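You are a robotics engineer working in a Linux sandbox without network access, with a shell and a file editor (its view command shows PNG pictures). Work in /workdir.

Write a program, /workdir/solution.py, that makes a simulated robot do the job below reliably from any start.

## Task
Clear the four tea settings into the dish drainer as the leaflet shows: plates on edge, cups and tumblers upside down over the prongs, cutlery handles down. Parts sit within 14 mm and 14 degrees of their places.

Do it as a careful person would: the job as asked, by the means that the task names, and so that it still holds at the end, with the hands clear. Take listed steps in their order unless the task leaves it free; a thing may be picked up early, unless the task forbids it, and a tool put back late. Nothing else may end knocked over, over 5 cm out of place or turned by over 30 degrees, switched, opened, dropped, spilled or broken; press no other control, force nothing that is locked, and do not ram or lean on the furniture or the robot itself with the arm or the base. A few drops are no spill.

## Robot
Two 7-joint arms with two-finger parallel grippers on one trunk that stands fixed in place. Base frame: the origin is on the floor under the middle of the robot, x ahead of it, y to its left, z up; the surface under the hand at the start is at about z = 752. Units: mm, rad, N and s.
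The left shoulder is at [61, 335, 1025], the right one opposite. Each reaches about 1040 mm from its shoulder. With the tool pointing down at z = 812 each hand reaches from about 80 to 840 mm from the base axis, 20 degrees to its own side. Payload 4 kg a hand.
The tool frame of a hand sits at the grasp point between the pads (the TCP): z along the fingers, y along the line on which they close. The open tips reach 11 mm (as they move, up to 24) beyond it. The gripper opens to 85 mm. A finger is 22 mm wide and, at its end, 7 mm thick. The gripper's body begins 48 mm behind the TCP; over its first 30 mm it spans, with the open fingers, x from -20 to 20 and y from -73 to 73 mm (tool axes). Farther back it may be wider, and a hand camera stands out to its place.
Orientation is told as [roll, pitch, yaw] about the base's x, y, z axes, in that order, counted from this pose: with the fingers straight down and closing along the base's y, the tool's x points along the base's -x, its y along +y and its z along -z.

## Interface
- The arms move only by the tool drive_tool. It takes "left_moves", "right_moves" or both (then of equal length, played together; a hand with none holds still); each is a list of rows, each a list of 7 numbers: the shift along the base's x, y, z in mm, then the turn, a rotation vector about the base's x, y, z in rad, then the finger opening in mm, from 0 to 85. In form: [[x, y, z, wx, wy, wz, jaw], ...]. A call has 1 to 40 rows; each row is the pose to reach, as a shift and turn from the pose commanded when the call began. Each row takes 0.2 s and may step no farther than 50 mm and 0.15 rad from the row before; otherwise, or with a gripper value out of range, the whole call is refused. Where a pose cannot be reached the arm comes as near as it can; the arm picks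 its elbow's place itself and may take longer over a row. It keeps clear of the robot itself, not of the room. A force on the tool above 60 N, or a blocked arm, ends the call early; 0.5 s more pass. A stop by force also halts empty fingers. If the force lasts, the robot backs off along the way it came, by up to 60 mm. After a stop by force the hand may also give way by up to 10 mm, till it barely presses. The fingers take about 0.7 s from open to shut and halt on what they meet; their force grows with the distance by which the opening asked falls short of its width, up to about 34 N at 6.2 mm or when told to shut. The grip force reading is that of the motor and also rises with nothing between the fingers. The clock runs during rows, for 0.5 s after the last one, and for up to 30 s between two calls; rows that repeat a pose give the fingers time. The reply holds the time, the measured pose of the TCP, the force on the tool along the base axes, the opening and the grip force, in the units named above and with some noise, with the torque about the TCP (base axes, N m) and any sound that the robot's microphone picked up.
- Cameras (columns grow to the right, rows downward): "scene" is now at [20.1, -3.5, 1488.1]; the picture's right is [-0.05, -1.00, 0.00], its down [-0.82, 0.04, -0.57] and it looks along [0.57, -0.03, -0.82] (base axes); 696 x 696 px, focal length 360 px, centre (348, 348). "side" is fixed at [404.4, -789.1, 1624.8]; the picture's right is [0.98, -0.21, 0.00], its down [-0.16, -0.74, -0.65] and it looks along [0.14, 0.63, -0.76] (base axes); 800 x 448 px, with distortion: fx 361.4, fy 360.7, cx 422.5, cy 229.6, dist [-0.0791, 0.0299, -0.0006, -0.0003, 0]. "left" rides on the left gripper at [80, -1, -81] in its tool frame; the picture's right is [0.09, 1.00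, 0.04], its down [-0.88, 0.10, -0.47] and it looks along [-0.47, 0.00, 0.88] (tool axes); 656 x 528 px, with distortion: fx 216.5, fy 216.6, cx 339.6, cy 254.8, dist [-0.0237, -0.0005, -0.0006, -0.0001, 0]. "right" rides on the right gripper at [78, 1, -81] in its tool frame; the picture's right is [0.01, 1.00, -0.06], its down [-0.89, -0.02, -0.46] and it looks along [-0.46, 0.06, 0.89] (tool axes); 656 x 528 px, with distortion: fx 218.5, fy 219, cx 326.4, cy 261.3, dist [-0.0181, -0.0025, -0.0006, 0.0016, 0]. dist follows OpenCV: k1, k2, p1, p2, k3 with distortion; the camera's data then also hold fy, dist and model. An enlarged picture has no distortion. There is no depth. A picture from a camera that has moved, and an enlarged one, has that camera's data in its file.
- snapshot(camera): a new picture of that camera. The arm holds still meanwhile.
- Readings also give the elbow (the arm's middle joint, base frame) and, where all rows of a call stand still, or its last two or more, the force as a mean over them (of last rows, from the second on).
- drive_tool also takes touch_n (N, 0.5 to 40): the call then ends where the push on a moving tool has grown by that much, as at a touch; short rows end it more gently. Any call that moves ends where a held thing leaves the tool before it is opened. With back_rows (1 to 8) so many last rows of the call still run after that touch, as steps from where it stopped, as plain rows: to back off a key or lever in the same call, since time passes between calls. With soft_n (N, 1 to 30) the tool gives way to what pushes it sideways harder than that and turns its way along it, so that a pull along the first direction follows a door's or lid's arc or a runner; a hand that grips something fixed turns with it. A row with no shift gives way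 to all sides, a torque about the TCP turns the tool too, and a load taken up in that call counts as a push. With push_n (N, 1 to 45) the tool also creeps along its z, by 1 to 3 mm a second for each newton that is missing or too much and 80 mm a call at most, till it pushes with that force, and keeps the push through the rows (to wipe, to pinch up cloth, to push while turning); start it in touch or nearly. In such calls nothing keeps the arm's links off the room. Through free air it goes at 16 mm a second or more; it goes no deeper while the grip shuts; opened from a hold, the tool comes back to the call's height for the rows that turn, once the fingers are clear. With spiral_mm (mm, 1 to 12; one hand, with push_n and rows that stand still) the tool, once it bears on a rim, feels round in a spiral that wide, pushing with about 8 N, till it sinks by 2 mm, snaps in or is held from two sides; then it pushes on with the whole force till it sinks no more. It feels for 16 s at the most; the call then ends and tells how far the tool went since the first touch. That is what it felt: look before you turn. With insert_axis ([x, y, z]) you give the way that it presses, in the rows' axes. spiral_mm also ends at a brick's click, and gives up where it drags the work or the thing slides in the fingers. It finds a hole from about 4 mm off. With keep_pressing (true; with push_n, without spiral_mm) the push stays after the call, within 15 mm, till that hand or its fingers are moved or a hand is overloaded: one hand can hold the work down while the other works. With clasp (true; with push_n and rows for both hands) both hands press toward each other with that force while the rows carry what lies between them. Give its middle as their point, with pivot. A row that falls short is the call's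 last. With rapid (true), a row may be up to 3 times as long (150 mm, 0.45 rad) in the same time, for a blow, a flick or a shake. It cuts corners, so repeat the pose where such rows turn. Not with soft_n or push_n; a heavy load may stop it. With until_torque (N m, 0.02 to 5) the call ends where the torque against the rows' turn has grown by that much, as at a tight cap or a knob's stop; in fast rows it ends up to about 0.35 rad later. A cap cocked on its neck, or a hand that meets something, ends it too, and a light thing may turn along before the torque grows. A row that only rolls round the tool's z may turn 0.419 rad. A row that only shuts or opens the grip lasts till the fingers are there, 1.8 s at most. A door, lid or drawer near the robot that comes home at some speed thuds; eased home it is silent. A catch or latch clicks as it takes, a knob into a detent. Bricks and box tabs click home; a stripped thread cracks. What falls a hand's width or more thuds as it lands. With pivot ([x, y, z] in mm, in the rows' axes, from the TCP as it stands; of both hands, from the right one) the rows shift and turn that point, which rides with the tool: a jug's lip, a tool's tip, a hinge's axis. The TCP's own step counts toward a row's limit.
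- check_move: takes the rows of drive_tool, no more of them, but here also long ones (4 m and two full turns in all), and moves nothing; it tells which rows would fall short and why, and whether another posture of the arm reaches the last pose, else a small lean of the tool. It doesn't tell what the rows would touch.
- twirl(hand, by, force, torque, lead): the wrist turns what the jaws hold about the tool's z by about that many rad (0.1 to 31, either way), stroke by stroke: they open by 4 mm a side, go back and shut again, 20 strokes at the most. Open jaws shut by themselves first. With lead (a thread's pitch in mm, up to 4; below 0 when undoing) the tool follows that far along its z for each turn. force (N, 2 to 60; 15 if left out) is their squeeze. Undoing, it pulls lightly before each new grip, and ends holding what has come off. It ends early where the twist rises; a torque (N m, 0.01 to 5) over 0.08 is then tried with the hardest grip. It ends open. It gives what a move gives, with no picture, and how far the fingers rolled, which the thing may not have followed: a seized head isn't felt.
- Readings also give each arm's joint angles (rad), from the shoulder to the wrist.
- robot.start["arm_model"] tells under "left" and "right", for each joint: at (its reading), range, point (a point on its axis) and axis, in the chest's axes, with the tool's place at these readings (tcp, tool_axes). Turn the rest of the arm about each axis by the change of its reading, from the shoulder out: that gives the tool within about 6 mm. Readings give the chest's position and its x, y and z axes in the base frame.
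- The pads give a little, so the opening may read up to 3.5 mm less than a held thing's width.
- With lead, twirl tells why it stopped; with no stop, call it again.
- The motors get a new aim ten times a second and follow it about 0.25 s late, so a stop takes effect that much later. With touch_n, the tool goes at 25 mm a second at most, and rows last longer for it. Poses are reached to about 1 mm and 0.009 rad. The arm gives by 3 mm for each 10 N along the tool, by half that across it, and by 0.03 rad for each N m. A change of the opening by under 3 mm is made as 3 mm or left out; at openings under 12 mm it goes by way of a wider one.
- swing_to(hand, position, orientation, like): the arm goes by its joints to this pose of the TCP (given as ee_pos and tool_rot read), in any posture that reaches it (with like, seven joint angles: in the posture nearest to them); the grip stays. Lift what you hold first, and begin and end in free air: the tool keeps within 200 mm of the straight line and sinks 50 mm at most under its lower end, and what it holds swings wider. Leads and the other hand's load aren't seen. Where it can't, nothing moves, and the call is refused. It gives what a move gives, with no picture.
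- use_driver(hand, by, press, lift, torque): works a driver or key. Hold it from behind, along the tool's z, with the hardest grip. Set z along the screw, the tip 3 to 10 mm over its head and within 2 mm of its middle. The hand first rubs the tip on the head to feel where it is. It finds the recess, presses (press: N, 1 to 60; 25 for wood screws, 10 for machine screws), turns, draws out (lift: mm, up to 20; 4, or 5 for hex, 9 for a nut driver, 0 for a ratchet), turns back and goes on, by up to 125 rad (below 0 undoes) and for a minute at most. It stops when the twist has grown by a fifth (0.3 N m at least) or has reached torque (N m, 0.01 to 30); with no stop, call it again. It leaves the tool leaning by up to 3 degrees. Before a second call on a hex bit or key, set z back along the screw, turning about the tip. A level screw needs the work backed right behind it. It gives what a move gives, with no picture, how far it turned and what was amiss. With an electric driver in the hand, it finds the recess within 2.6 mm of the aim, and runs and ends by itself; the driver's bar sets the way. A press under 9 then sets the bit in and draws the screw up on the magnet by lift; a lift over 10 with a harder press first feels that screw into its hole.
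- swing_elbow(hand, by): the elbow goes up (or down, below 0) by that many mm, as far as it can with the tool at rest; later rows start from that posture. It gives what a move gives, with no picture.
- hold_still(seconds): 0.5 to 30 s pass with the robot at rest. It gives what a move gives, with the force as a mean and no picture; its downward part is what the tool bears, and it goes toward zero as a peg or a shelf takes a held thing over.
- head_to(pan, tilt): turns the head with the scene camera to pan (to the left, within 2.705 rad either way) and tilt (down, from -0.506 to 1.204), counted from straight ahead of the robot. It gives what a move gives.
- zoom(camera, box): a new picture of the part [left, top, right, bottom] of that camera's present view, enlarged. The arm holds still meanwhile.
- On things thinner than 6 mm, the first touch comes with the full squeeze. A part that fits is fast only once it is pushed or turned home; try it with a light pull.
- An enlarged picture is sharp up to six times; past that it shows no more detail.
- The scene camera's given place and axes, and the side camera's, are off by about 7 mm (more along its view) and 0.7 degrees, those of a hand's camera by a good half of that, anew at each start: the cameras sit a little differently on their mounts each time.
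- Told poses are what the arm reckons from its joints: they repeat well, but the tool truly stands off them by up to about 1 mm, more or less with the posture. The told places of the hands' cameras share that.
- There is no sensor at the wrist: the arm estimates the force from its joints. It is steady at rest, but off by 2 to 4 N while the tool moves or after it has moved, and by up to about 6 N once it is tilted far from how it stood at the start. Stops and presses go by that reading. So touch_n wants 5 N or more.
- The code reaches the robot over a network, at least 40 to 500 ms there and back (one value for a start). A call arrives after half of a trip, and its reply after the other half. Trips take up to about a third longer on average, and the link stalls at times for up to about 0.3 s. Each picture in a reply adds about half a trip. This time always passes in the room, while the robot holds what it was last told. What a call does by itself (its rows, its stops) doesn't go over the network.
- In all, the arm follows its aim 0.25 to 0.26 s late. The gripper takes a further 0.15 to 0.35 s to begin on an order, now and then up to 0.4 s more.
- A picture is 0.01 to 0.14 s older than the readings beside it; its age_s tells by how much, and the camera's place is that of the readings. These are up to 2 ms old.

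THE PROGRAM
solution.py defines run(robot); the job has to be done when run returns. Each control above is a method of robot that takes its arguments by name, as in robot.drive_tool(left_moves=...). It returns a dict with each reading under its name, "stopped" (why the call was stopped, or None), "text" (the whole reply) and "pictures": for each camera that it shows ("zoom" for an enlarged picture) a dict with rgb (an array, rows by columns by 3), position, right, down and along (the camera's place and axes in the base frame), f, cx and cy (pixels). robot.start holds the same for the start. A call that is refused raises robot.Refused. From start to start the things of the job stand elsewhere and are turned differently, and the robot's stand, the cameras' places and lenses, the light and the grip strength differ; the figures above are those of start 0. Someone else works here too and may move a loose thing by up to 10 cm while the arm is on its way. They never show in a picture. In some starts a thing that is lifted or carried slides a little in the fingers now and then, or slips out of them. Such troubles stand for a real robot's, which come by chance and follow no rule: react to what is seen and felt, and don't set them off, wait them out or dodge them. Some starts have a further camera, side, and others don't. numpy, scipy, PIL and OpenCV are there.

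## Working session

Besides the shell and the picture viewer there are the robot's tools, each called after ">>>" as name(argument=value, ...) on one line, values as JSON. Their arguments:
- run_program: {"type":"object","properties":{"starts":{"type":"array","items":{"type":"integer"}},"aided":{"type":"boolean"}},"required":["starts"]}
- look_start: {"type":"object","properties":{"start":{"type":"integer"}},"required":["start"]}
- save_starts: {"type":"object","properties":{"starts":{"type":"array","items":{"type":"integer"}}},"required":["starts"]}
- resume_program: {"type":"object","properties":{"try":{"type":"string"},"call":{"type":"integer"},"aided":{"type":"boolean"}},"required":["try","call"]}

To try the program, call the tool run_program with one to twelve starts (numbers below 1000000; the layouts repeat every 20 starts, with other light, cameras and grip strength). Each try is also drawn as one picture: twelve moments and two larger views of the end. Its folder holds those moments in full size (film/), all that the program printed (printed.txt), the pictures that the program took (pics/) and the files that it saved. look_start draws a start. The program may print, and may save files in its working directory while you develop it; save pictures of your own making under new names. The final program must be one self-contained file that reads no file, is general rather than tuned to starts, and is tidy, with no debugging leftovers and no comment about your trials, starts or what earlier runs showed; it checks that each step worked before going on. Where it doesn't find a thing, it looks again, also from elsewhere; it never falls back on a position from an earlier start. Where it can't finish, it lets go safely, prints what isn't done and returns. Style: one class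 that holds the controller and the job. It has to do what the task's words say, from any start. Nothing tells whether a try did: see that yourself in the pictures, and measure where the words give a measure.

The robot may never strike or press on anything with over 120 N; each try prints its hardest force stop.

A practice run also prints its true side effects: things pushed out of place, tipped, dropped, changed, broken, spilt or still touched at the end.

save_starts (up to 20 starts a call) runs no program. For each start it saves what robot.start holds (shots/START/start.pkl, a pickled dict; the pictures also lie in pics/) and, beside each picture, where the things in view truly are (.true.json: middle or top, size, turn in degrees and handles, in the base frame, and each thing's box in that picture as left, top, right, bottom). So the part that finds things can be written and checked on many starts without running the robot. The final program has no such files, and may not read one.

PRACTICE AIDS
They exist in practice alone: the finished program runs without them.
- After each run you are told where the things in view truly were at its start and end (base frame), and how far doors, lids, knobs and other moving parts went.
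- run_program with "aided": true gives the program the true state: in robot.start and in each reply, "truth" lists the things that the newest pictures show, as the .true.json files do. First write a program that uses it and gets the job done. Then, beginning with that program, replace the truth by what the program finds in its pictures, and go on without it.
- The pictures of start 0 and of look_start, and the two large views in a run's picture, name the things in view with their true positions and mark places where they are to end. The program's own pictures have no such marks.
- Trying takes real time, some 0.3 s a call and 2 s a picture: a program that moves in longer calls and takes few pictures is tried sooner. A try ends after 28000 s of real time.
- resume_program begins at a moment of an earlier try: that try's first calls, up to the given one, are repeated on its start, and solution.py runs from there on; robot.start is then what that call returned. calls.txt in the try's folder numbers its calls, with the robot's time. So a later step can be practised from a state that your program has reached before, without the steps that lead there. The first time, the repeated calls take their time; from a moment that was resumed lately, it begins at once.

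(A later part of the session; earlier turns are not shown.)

>>> run_program(starts=[200,201,202,203,204,205,206,207,208,209], aided=false)

```text
start 200: the program ran to its end; ended at 1621 s after 950 calls; force stops 0; side effects: none; picture: runs/053_start200/film.png
truly, at the start (base frame, mm): dish drainer middle [557.0, -53.0, 799.0], turned -97.0 degrees; blue cake plate middle [429.0, 254.0, 762.0], turned -62.0 degrees; cake fork middle [420.0, 272.0, 773.0], turned 28.0 degrees; coffee spoon middle [438.0, 240.0, 771.0], turned -152.0 degrees; blue cup middle [680.0, 407.0, 778.0], turned -129.0 degrees; yellow tumbler middle [666.0, -493.0, 790.0], turned 95.0 degrees; blue cake plate middle [616.0, 276.0, 762.0], turned -94.0 degrees; cake fork middle [618.0, 295.0, 773.0], turned -4.0 degrees; coffee spoon middle [616.0, 253.0, 772.0], turned 176.0 degrees; blue cup middle [591.0, 414.0, 778.0], turned 96.0 degrees; yellow tumbler middle [572.0, -491.0, 790.0], turned 59.0 degrees; blue cake plate middle [500.0, -371.0, 762.0], turned 3.0 degrees; cake fork middle [480.0, -372.0, 773.0], turned 93.0 degrees; coffee spoon middle [520.0, -370.0, 771.0], turned 93.0 degrees; blue cup middle [444.0, -531.0, 778.0], turned -103.0 degrees; yellow tumbler middle [389.0, 454.0, 790.0], turned -93.0 degrees
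truly, at the end (base frame, mm): dish drainer middle [557.0, -53.0, 799.0], turned -97.0 degrees; blue cake plate middle [629.0, 109.0, 840.0], turned -7.0 degrees; cake fork middle [505.0, 7.0, 826.0], turned 74.0 degrees; coffee spoon middle [458.0, 8.0, 819.0], turned 83.0 degrees; blue cup middle [506.0, -193.0, 789.0], turned -101.0 degrees; yellow tumbler middle [519.0, -97.0, 800.0], turned 178.0 degrees; blue cake plate middle [623.0, 63.0, 839.0], turned 2.0 degrees; cake fork middle [509.0, 50.0, 826.0], turned 79.0 degrees; coffee spoon middle [463.0, 50.0, 820.0], turned 81.0 degrees; blue cup middle [572.0, -201.0, 789.0], turned -98.0 degrees; yellow tumbler middle [584.0, -105.0, 800.0], turned -146.0 degrees; blue cake plate middle [617.0, 17.0, 839.0], turned 175.0 degrees; cake fork middle [519.0, 134.0, 826.0], turned 79.0 degrees; coffee spoon middle [472.0, 135.0, 820.0], turned 81.0 degrees; blue cup middle [441.0, -186.0, 789.0], turned -98.0 degrees; yellow tumbler middle [648.0, -113.0, 800.0], turned -134.0 degrees
Trouble: a cup is no longer where it was
All four settings are in the drainer.

start 201: the program ran to its end; ended at 1460 s after 965 calls; force stops 0; side effects: none; picture: runs/053_start201/film.png
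truly, at the start (base frame, mm): dish drainer middle [506.0, 2.0, 791.0], turned -97.0 degrees; blue cake plate middle [387.0, 323.0, 753.0], turned -60.0 degrees; cake fork middle [377.0, 340.0, 765.0], turned 30.0 degrees; coffee spoon middle [392.0, 316.0, 762.0], turned -147.0 degrees; blue cup middle [439.0, 519.0, 770.0], turned -10.0 degrees; yellow tumbler middle [381.0, 468.0, 781.0], turned 120.0 degrees; blue cake plate middle [585.0, 320.0, 753.0], turned -124.0 degrees; cake fork middle [597.0, 336.0, 765.0], turned -34.0 degrees; coffee spoon middle [574.0, 300.0, 763.0], turned 146.0 degrees; blue cup middle [442.0, -492.0, 770.0], turned -25.0 degrees; yellow tumbler middle [619.0, 505.0, 781.0], turned 85.0 degrees; blue cake plate middle [345.0, -305.0, 753.0], turned 74.0 degrees; cake fork middle [339.0, -324.0, 765.0], turned 164.0 degrees; coffee spoon middle [350.0, -282.0, 763.0], turned -16.0 degrees; blue cup middle [350.0, -448.0, 770.0], turned -108.0 degrees; yellow tumbler middle [534.0, 515.0, 781.0], turned -91.0 degrees
truly, at the end (base frame, mm): dish drainer middle [506.0, 2.0, 791.0], turned -97.0 degrees; blue cake plate middle [579.0, 167.0, 832.0], turned -4.0 degrees; cake fork middle [451.0, 64.0, 819.0], turned 80.0 degrees; coffee spoon middle [405.0, 64.0, 812.0], turned 73.0 degrees; blue cup middle [587.0, -155.0, 780.0], turned -98.0 degrees; yellow tumbler middle [595.0, -56.0, 792.0], turned 33.0 degrees; blue cake plate middle [573.0, 120.0, 833.0], turned 175.0 degrees; cake fork middle [457.0, 107.0, 818.0], turned 81.0 degrees; coffee spoon middle [409.0, 107.0, 811.0], turned 92.0 degrees; blue cup middle [454.0, -137.0, 780.0], turned -98.0 degrees; yellow tumbler middle [468.0, -40.0, 792.0], turned -52.0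 degrees; blue cake plate middle [567.0, 74.0, 831.0], turned 172.0 degrees; cake fork middle [467.0, 192.0, 818.0], turned 80.0 degrees; coffee spoon middle [419.0, 193.0, 812.0], turned 92.0 degrees; blue cup middle [523.0, -147.0, 780.0], turned -96.0 degrees; yellow tumbler middle [532.0, -48.0, 792.0], turned 23.0 degrees
Trouble: a spoon has rolled flat between the fingers
All four settings are in the drainer.

start 202: the program ran to its end; ended at 1460 s after 973 calls; force stops 0; side effects: none; picture: runs/053_start202/film.png
truly, at the start (base frame, mm): dish drainer middle [547.0, -59.0, 794.0], turned -99.0 degrees; blue cake plate middle [501.0, 285.0, 755.0], turned -66.0 degrees; cake fork middle [493.0, 303.0, 767.0], turned 24.0 degrees; coffee spoon middle [510.0, 269.0, 765.0], turned -156.0 degrees; blue cup middle [445.0, 430.0, 773.0], turned 111.0 degrees; yellow tumbler middle [701.0, -514.0, 784.0], turned 125.0 degrees; blue cake plate middle [683.0, 267.0, 755.0], turned -104.0 degrees; cake fork middle [688.0, 287.0, 767.0], turned -17.0 degrees; coffee spoon middle [678.0, 246.0, 765.0], turned -14.0 degrees; blue cup middle [678.0, 434.0, 773.0], turned 53.0 degrees; yellow tumbler middle [768.0, 428.0, 784.0], turned 87.0 degrees; blue cake plate middle [427.0, -364.0, 755.0], turned 168.0 degrees; cake fork middle [447.0, -368.0, 767.0], turned -101.0 degrees; coffee spoon middle [406.0, -359.0, 765.0], turned -102.0 degrees; blue cup middle [521.0, 411.0, 773.0], turned -109.0 degrees; yellow tumbler middle [515.0, -509.0, 784.0], turned -85.0 degrees
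truly, at the end (base frame, mm): dish drainer middle [547.0, -59.0, 794.0], turned -99.0 degrees; blue cake plate middle [628.0, 109.0, 836.0], turned -10.0 degrees; cake fork middle [494.0, 7.0, 822.0], turned 80.0 degrees; coffee spoon middle [445.0, 10.0, 816.0], turned 79.0 degrees; blue cup middle [625.0, -225.0, 783.0], turned -97.0 degrees; yellow tumbler middle [437.0, -90.0, 795.0], turned 106.0 degrees; blue cake plate middle [621.0, 61.0, 836.0], turned 175.0 degrees; cake fork middle [500.0, 51.0, 823.0], turned 90.0 degrees; coffee spoon middle [452.0, 54.0, 816.0], turned 82.0 degrees; blue cup middle [489.0, -202.0, 783.0], turned -102.0 degrees; yellow tumbler middle [639.0, -123.0, 795.0], turned -169.0 degrees; blue cake plate middle [613.0, 13.0, 836.0], turned -18.0 degrees; cake fork middle [516.0, 139.0, 823.0], turned 80.0 degrees; coffee spoon middle [467.0, 142.0, 816.0], turned 78.0 degrees; blue cup middle [555.0, -214.0, 783.0], turned -101.0 degrees; yellow tumbler middle [505.0, -102.0, 795.0], turned -14.0 degrees
Trouble: a cup slipped out of the left hand
Trouble: a cup has slid in the fingers
All four settings are in the drainer.

start 203: the program ran to its end; ended at 1393 s after 940 calls; force stops 0; side effects: none; picture: runs/053_start203/film.png
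truly, at the start (base frame, mm): dish drainer middle [602.0, -10.0, 798.0], turned -94.0 degrees; blue cake plate middle [582.0, 302.0, 761.0], turned -68.0 degrees; cake fork middle [575.0, 320.0, 772.0], turned 22.0 degrees; coffee spoon middle [589.0, 283.0, 770.0], turned 19.0 degrees; blue cup middle [443.0, -519.0, 777.0], turned -169.0 degrees; yellow tumbler middle [747.0, 426.0, 789.0], turned 82.0 degrees; blue cake plate middle [775.0, 285.0, 761.0], turned -132.0 degrees; cake fork middle [788.0, 299.0, 772.0], turned -42.0 degrees; coffee spoon middle [761.0, 267.0, 771.0], turned 138.0 degrees; blue cup middle [610.0, 443.0, 777.0], turned 42.0 degrees; yellow tumbler middle [828.0, 460.0, 789.0], turned 36.0 degrees; blue cake plate middle [504.0, -328.0, 761.0], turned -84.0 degrees; cake fork middle [502.0, -309.0, 771.0], turned -5.0 degrees; coffee spoon middle [506.0, -348.0, 770.0], turned 6.0 degrees; blue cup middle [654.0, -498.0, 777.0], turned 123.0 degrees; yellow tumbler middle [519.0, 476.0, 789.0], turned -132.0 degrees
truly, at the end (base frame, mm): dish drainer middle [602.0, -10.0, 798.0], turned -94.0 degrees; blue cake plate middle [666.0, 155.0, 837.0], turned 115.0 degrees; cake fork middle [545.0, 48.0, 825.0], turned 84.0 degrees; coffee spoon middle [500.0, 47.0, 819.0], turned 86.0 degrees; blue cup middle [622.0, -155.0, 788.0], turned -95.0 degrees; yellow tumbler middle [630.0, -59.0, 799.0], turned -47.0 degrees; blue cake plate middle [663.0, 109.0, 838.0], turned 177.0 degrees; cake fork middle [550.0, 91.0, 824.0], turned 82.0 degrees; coffee spoon middle [503.0, 89.0, 819.0], turned 84.0 degrees; blue cup middle [688.0, -162.0, 788.0], turned -94.0 degrees; yellow tumbler middle [566.0, -54.0, 799.0], turned -110.0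 degrees; blue cake plate middle [659.0, 63.0, 837.0], turned 172.0 degrees; cake fork middle [555.0, 175.0, 825.0], turned 85.0 degrees; coffee spoon middle [509.0, 174.0, 819.0], turned 78.0 degrees; blue cup middle [493.0, -145.0, 788.0], turned -95.0 degrees; yellow tumbler middle [694.0, -63.0, 799.0], turned 97.0 degrees
All four settings are in the drainer.

start 204: the program ran to its end; ended at 1431 s after 971 calls; force stops 0; side effects: none; picture: runs/053_start204/film.png
truly, at the start (base frame, mm): dish drainer middle [546.0, 9.0, 799.0], turned -81.0 degrees; blue cake plate middle [490.0, 320.0, 759.0], turned -75.0 degrees; cake fork middle [485.0, 340.0, 771.0], turned 15.0 degrees; coffee spoon middle [496.0, 299.0, 770.0], turned 21.0 degrees; blue cup middle [435.0, 526.0, 777.0], turned 108.0 degrees; yellow tumbler middle [535.0, 489.0, 789.0], turned 92.0 degrees; blue cake plate middle [683.0, 334.0, 759.0], turned -117.0 degrees; cake fork middle [693.0, 352.0, 771.0], turned -27.0 degrees; coffee spoon middle [674.0, 315.0, 770.0], turned -27.0 degrees; blue cup middle [631.0, 464.0, 777.0], turned 44.0 degrees; yellow tumbler middle [724.0, 475.0, 789.0], turned 53.0 degrees; blue cake plate middle [435.0, -330.0, 759.0], turned -91.0 degrees; cake fork middle [435.0, -309.0, 771.0], turned -1.0 degrees; coffee spoon middle [435.0, -351.0, 770.0], turned -1.0 degrees; blue cup middle [569.0, -454.0, 777.0], turned 89.0 degrees; yellow tumbler middle [389.0, -442.0, 789.0], turned -142.0 degrees
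truly, at the end (base frame, mm): dish drainer middle [546.0, 9.0, 799.0], turned -81.0 degrees; blue cake plate middle [573.0, 195.0, 841.0], turned 9.0 degrees; cake fork middle [473.0, 55.0, 827.0], turned 94.0 degrees; coffee spoon middle [428.0, 43.0, 821.0], turned 96.0 degrees; blue cup middle [669.0, -124.0, 788.0], turned -82.0 degrees; yellow tumbler middle [654.0, -23.0, 800.0], turned -114.0 degrees; blue cake plate middle [580.0, 147.0, 842.0], turned -169.0 degrees; cake fork middle [468.0, 100.0, 827.0], turned 95.0 degrees; coffee spoon middle [420.0, 88.0, 821.0], turned 97.0 degrees; blue cup middle [602.0, -134.0, 788.0], turned -81.0 degrees; yellow tumbler middle [587.0, -34.0, 800.0], turned -94.0 degrees; blue cake plate middle [587.0, 98.0, 841.0], turned 15.0 degrees; cake fork middle [455.0, 189.0, 827.0], turned 98.0 degrees; coffee spoon middle [407.0, 176.0, 821.0], turned 99.0 degrees; blue cup middle [467.0, -156.0, 788.0], turned -82.0 degrees; yellow tumbler middle [519.0, -44.0, 800.0], turned 102.0 degrees
Trouble: a plate slipped out of the right hand
All four settings are in the drainer.

start 205: the program ran to its end; ended at 1527 s after 937 calls; force stops 0; side effects: none; picture: runs/053_start205/film.png
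truly, at the start (base frame, mm): dish drainer middle [543.0, 35.0, 808.0], turned -91.0 degrees; blue cake plate middle [402.0, 347.0, 770.0], turned -77.0 degrees; cake fork middle [398.0, 366.0, 782.0], turned 13.0 degrees; coffee spoon middle [407.0, 331.0, 779.0], turned -167.0 degrees; blue cup middle [570.0, 513.0, 787.0], turned -49.0 degrees; yellow tumbler middle [476.0, 489.0, 798.0], turned 105.0 degrees; blue cake plate middle [603.0, 343.0, 770.0], turned -115.0 degrees; cake fork middle [611.0, 361.0, 782.0], turned -25.0 degrees; coffee spoon middle [594.0, 321.0, 780.0], turned 155.0 degrees; blue cup middle [668.0, 529.0, 787.0], turned -33.0 degrees; yellow tumbler middle [344.0, 469.0, 798.0], turned 68.0 degrees; blue cake plate middle [417.0, -273.0, 770.0], turned -110.0 degrees; cake fork middle [424.0, -255.0, 782.0], turned -20.0 degrees; coffee spoon middle [409.0, -292.0, 780.0], turned -20.0 degrees; blue cup middle [370.0, -458.0, 787.0], turned -108.0 degrees; yellow tumbler middle [482.0, -474.0, 798.0], turned -97.0 degrees
truly, at the end (base frame, mm): dish drainer middle [543.0, 35.0, 808.0], turned -91.0 degrees; blue cake plate middle [596.0, 206.0, 848.0], turned 2.0 degrees; cake fork middle [483.0, 90.0, 835.0], turned 86.0 degrees; coffee spoon middle [436.0, 85.0, 829.0], turned 83.0 degrees; blue cup middle [638.0, -113.0, 797.0], turned -91.0 degrees; yellow tumbler middle [575.0, -14.0, 809.0], turned -156.0 degrees; blue cake plate middle [595.0, 159.0, 848.0], turned -146.0 degrees; cake fork middle [482.0, 133.0, 835.0], turned 83.0 degrees; coffee spoon middle [436.0, 128.0, 829.0], turned 80.0 degrees; blue cup middle [573.0, -112.0, 797.0], turned -91.0 degrees; yellow tumbler middle [640.0, -14.0, 809.0], turned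 82.0 degrees; blue cake plate middle [595.0, 113.0, 848.0], turned 6.0 degrees; cake fork middle [483.0, 219.0, 834.0], turned 86.0 degrees; coffee spoon middle [435.0, 214.0, 829.0], turned 91.0 degrees; blue cup middle [508.0, -111.0, 797.0], turned -91.0 degrees; yellow tumbler middle [508.0, -13.0, 809.0], turned -22.0 degrees
All four settings are in the drainer.

start 206: the program ran to its end; ended at 1728 s after 973 calls; force stops 0; side effects: none; picture: runs/053_start206/film.png
truly, at the start (base frame, mm): dish drainer middle [515.0, -94.0, 789.0], turned -91.0 degrees; blue cake plate middle [357.0, 262.0, 751.0], turned -84.0 degrees; cake fork middle [355.0, 282.0, 763.0], turned 6.0 degrees; coffee spoon middle [360.0, 246.0, 761.0], turned -174.0 degrees; blue cup middle [569.0, -564.0, 768.0], turned 93.0 degrees; yellow tumbler middle [424.0, 360.0, 779.0], turned 123.0 degrees; blue cake plate middle [561.0, 267.0, 751.0], turned -94.0 degrees; cake fork middle [563.0, 287.0, 763.0], turned -4.0 degrees; coffee spoon middle [561.0, 244.0, 761.0], turned 176.0 degrees; blue cup middle [502.0, 397.0, 768.0], turned 83.0 degrees; yellow tumbler middle [572.0, 388.0, 779.0], turned 120.0 degrees; blue cake plate middle [413.0, -386.0, 751.0], turned -88.0 degrees; cake fork middle [413.0, -366.0, 763.0], turned 2.0 degrees; coffee spoon middle [413.0, -406.0, 761.0], turned 2.0 degrees; blue cup middle [496.0, -574.0, 768.0], turned 71.0 degrees; yellow tumbler middle [290.0, 385.0, 779.0], turned -103.0 degrees
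truly, at the end (base frame, mm): dish drainer middle [515.0, -94.0, 789.0], turned -91.0 degrees; blue cake plate middle [569.0, 77.0, 829.0], turned 0.0 degrees; cake fork middle [455.0, -39.0, 816.0], turned 91.0 degrees; coffee spoon middle [408.0, -43.0, 810.0], turned 87.0 degrees; blue cup middle [414.0, -236.0, 778.0], turned -91.0 degrees; yellow tumbler middle [546.0, -141.0, 790.0], turned 140.0 degrees; blue cake plate middle [569.0, 30.0, 830.0], turned -3.0 degrees; cake fork middle [456.0, 4.0, 817.0], turned 87.0 degrees; coffee spoon middle [410.0, 0.0, 810.0], turned 91.0 degrees; blue cup middle [609.0, -241.0, 778.0], turned -91.0 degrees; yellow tumbler middle [481.0, -139.0, 790.0], turned 139.0 degrees; blue cake plate middle [568.0, -16.0, 829.0], turned -2.0 degrees; cake fork middle [458.0, 90.0, 816.0], turned 88.0 degrees; coffee spoon middle [410.0, 86.0, 810.0], turned 91.0 degrees; blue cup middle [478.0, -238.0, 778.0], turned -92.0 degrees; yellow tumbler middle [610.0, -142.0, 790.0], turned -78.0 degrees
Trouble: a tumbler is no longer where it was
All four settings are in the drainer.

start 207: the program ran to its end; ended at 1732 s after 944 calls; force stops 0; side effects: none; picture: runs/053_start207/film.png
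truly, at the start (base frame, mm): dish drainer middle [657.0, -59.0, 802.0], turned -92.0 degrees; blue cake plate middle [556.0, 253.0, 765.0], turned -75.0 degrees; cake fork middle [551.0, 272.0, 776.0], turned 15.0 degrees; coffee spoon middle [561.0, 237.0, 774.0], turned -165.0 degrees; blue cup middle [779.0, -531.0, 782.0], turned -83.0 degrees; yellow tumbler middle [716.0, 390.0, 793.0], turned 123.0 degrees; blue cake plate middle [766.0, 249.0, 765.0], turned -91.0 degrees; cake fork middle [766.0, 268.0, 776.0], turned -1.0 degrees; coffee spoon middle [765.0, 228.0, 774.0], turned -7.0 degrees; blue cup middle [621.0, 387.0, 782.0], turned 38.0 degrees; yellow tumbler middle [804.0, 386.0, 793.0], turned 90.0 degrees; blue cake plate middle [566.0, -389.0, 765.0], turned -93.0 degrees; cake fork middle [568.0, -369.0, 776.0], turned -3.0 degrees; coffee spoon middle [565.0, -409.0, 774.0], turned -3.0 degrees; blue cup middle [542.0, -540.0, 782.0], turned -95.0 degrees; yellow tumbler middle [623.0, -538.0, 793.0], turned -104.0 degrees
truly, at the end (base frame, mm): dish drainer middle [657.0, -59.0, 802.0], turned -92.0 degrees; blue cake plate middle [716.0, 111.0, 843.0], turned 176.0 degrees; cake fork middle [598.0, -2.0, 830.0], turned 83.0 degrees; coffee spoon middle [552.0, -6.0, 823.0], turned 89.0 degrees; blue cup middle [551.0, -199.0, 792.0], turned -92.0 degrees; yellow tumbler middle [687.0, -107.0, 803.0], turned -86.0 degrees; blue cake plate middle [714.0, 64.0, 843.0], turned 178.0 degrees; cake fork middle [599.0, 41.0, 830.0], turned 81.0 degrees; coffee spoon middle [553.0, 37.0, 823.0], turned 88.0 degrees; blue cup middle [749.0, -208.0, 792.0], turned -93.0 degrees; yellow tumbler middle [622.0, -104.0, 803.0], turned -32.0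 degrees; blue cake plate middle [713.0, 17.0, 844.0], turned 176.0 degrees; cake fork middle [604.0, 127.0, 830.0], turned 84.0 degrees; coffee spoon middle [557.0, 124.0, 823.0], turned 91.0 degrees; blue cup middle [685.0, -206.0, 792.0], turned -93.0 degrees; yellow tumbler middle [556.0, -103.0, 803.0], turned 2.0 degrees
All four settings are in the drainer.

start 208: the program ran to its end; ended at 1625 s after 1003 calls; force stops 0; side effects: none; picture: runs/053_start208/film.png
truly, at the start (base frame, mm): dish drainer middle [590.0, 90.0, 790.0], turned -86.0 degrees; blue cake plate middle [466.0, 386.0, 752.0], turned -176.0 degrees; cake fork middle [486.0, 387.0, 764.0], turned -87.0 degrees; coffee spoon middle [451.0, 384.0, 762.0], turned 94.0 degrees; blue cup middle [750.0, 614.0, 769.0], turned 9.0 degrees; yellow tumbler middle [657.0, -370.0, 781.0], turned 118.0 degrees; blue cake plate middle [662.0, 396.0, 752.0], turned -118.0 degrees; cake fork middle [671.0, 413.0, 764.0], turned -28.0 degrees; coffee spoon middle [652.0, 374.0, 762.0], turned 152.0 degrees; blue cup middle [580.0, -348.0, 769.0], turned -166.0 degrees; yellow tumbler middle [607.0, 544.0, 781.0], turned 81.0 degrees; blue cake plate middle [487.0, -242.0, 752.0], turned 89.0 degrees; cake fork middle [486.0, -262.0, 764.0], turned 175.0 degrees; coffee spoon middle [488.0, -221.0, 762.0], turned 179.0 degrees; blue cup middle [500.0, -375.0, 769.0], turned -90.0 degrees; yellow tumbler middle [463.0, 522.0, 781.0], turned -100.0 degrees
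truly, at the end (base frame, mm): dish drainer middle [590.0, 90.0, 790.0], turned -86.0 degrees; blue cake plate middle [632.0, 267.0, 831.0], turned -174.0 degrees; cake fork middle [525.0, 141.0, 818.0], turned 89.0 degrees; coffee spoon middle [479.0, 133.0, 812.0], turned 93.0 degrees; blue cup middle [633.0, -55.0, 780.0], turned -85.0 degrees; yellow tumbler middle [560.0, 39.0, 791.0], turned -164.0 degrees; blue cake plate middle [635.0, 220.0, 831.0], turned -168.0 degrees; cake fork middle [522.0, 184.0, 819.0], turned 94.0 degrees; coffee spoon middle [470.0, 263.0, 811.0], turned 91.0 degrees; blue cup middle [500.0, -65.0, 780.0], turned -86.0 degrees; yellow tumbler middle [628.0, 44.0, 791.0], turned -117.0 degrees; blue cake plate middle [638.0, 172.0, 831.0], turned 11.0 degrees; cake fork middle [516.0, 272.0, 818.0], turned 83.0 degrees; coffee spoon middle [473.0, 220.0, 812.0], turned 94.0 degrees; blue cup middle [567.0, -60.0, 780.0], turned -89.0 degrees; yellow tumbler middle [694.0, 49.0, 791.0], turned 94.0 degrees
Trouble: a spoon does not sit in its place
All four settings are in the drainer.

start 209: the program ran to its end; ended at 1787 s after 983 calls; force stops 0; side effects: none; picture: runs/053_start209/film.png
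truly, at the start (base frame, mm): dish drainer middle [479.0, -72.0, 802.0], turned -90.0 degrees; blue cake plate middle [366.0, 255.0, 763.0], turned 24.0 degrees; cake fork middle [347.0, 247.0, 775.0], turned 114.0 degrees; coffee spoon middle [383.0, 263.0, 773.0], turned -66.0 degrees; blue cup middle [671.0, -520.0, 780.0], turned 156.0 degrees; yellow tumbler middle [420.0, 408.0, 792.0], turned 114.0 degrees; blue cake plate middle [545.0, 250.0, 763.0], turned -102.0 degrees; cake fork middle [549.0, 270.0, 775.0], turned -12.0 degrees; coffee spoon middle [544.0, 237.0, 772.0], turned 164.0 degrees; blue cup middle [515.0, 450.0, 780.0], turned 89.0 degrees; yellow tumbler middle [602.0, 440.0, 792.0], turned 85.0 degrees; blue cake plate middle [401.0, -404.0, 763.0], turned -84.0 degrees; cake fork middle [399.0, -384.0, 775.0], turned 6.0 degrees; coffee spoon middle [403.0, -425.0, 773.0], turned 6.0 degrees; blue cup middle [507.0, -507.0, 780.0], turned 60.0 degrees; yellow tumbler middle [416.0, -539.0, 792.0], turned -92.0 degrees
truly, at the end (base frame, mm): dish drainer middle [479.0, -72.0, 802.0], turned -90.0 degrees; blue cake plate middle [532.0, 105.0, 843.0], turned 37.0 degrees; cake fork middle [417.0, -16.0, 830.0], turned 88.0 degrees; coffee spoon middle [369.0, -21.0, 823.0], turned 85.0 degrees; blue cup middle [377.0, -222.0, 791.0], turned -91.0 degrees; yellow tumbler middle [512.0, -121.0, 803.0], turned 137.0 degrees; blue cake plate middle [533.0, 57.0, 844.0], turned -3.0 degrees; cake fork middle [417.0, 28.0, 830.0], turned 80.0 degrees; coffee spoon middle [369.0, 23.0, 823.0], turned 85.0 degrees; blue cup middle [578.0, -221.0, 791.0], turned -89.0 degrees; yellow tumbler middle [445.0, -121.0, 803.0], turned -164.0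 degrees; blue cake plate middle [532.0, 8.0, 843.0], turned -2.0 degrees; cake fork middle [417.0, 117.0, 830.0], turned 85.0 degrees; coffee spoon middle [369.0, 112.0, 823.0], turned 89.0 degrees; blue cup middle [511.0, -221.0, 791.0], turned -91.0 degrees; yellow tumbler middle [377.0, -121.0, 803.0], turned -50.0 degrees
Trouble: a cup slipped out of the right hand
All four settings are in the drainer.
```

```bash
cd /workdir && export OMP_NUM_THREADS=1 OPENBLAS_NUM_THREADS=1; cat dev/ends.py dev/pz.py; ls runs/053_start200 runs/053_start200/film; ls runs/053_start200/pics | tail -8
```

```text
# python3 dev/ends.py RUN starts... -> last hand views of each
import sys,glob,cv2,numpy as np
run=sys.argv[1]; ims=[]
for s in sys.argv[2:]:
    F=sorted(glob.glob('/workdir/runs/%s_start%s/pics/*_zoom.png'%(run,s)),key=lambda p:int(p.split('/')[-1].split('_')[0]))
    for f in (F[-8],F[-4],F[-1]):
        im=cv2.imread(f); im=cv2.resize(np.clip(im*1.15,0,255).astype(np.uint8),(600,482),interpolation=cv2.INTER_AREA)
        cv2.putText(im,s+':'+f.split('/')[-1],(5,18),0,.6,(0,255,255),2); ims.append(im)
cv2.imwrite('/workdir/dev/m.png',np.vstack([np.hstack(ims[i:i+3]) for i in range(0,len(ims),3)]))
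# python3 dev/pz.py COLS RUNsSTART:nth-zoom ...  raw pictures of a final-build run -> dev/m.png
import sys,glob,cv2,numpy as np
cols=int(sys.argv[1]); ims=[]
for a in sys.argv[2:]:
    if ':' in a: run,a=a.split(':'); run=run.replace('s','_start')
    f=sorted(glob.glob('/workdir/runs/%s/pics/*_zoom.png'%run),key=lambda p:int(p.split('/')[-1].split('_')[0]))[int(a)-1]
    im=cv2.imread(f); w=min(660,1800//cols); im=cv2.resize(np.clip(im*1.25,0,255).astype(np.uint8),(w,w*530//660),interpolation=cv2.INTER_AREA)
    cv2.putText(im,run[9:]+':'+a,(5,18),0,.6,(0,255,255),2); ims.append(im)
while len(ims)%cols: ims.append(ims[0]*0)
cv2.imwrite('/workdir/dev/m.png',np.vstack([np.hstack(ims[i:i+cols]) for i in range(0,len(ims),cols)]))
runs/053_start200:
calls.txt
film
film.png
pics
printed.txt
solution.py

runs/053_start200/film:
00_0s.png
01_45s.png
02_100s.png
03_148s.png
04_234s.png
05_369s.png
06_575s.png
07_753s.png
08_928s.png
09_1088s.png
10_1344s.png
11_1621s.png
994_zoom.json
994_zoom.png
995_zoom.json
995_zoom.png
998_zoom.json
998_zoom.png
999_zoom.json
999_zoom.png
```

```bash
cd /workdir && export OMP_NUM_THREADS=1 OPENBLAS_NUM_THREADS=1 && cat > dev/ends2.py <<'P'
# python3 dev/ends2.py RUN OUT starts... -> last hand view of the cutlery, and head + hand view of the vessels' inspection
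import sys,glob,cv2,json,numpy as np
run,out=sys.argv[1:3]; ims=[]
for s in sys.argv[3:]:
    F=sorted(glob.glob('/workdir/runs/%s_start%s/pics/*_zoom.png'%(run,s)),key=lambda p:int(p.split('/')[-1].split('_')[0]))
    last=cv2.imread(sorted(glob.glob('/workdir/runs/%s_start%s/film/*.png'%(run,s)))[-1])
    h,w=last.shape[:2]
    for f,im in [(F[-6],cv2.imread(F[-6])),(F[-21],cv2.imread(F[-21])),('end',last[int(h*.30):int(h*.66),int(w*.275):int(w*.725)])]:
        im=cv2.resize(np.clip(im*1.15,0,255).astype(np.uint8),(520,418),interpolation=cv2.INTER_CUBIC if f=='end' else cv2.INTER_AREA)
        cv2.putText(im,s+':'+f.split('/')[-1],(5,18),0,.6,(0,255,255),2); ims.append(im)
cv2.imwrite('/workdir/dev/'+out,np.vstack([np.hstack(ims[i:i+3]) for i in range(0,len(ims),3)]))
P
python3 dev/ends2.py 053 e1.png 200 201 202 203; python3 dev/ends2.py 053 e2.png 204 205 206; python3 dev/ends2.py 053 e3.png 207 208 209
```

```text
(no output)
```

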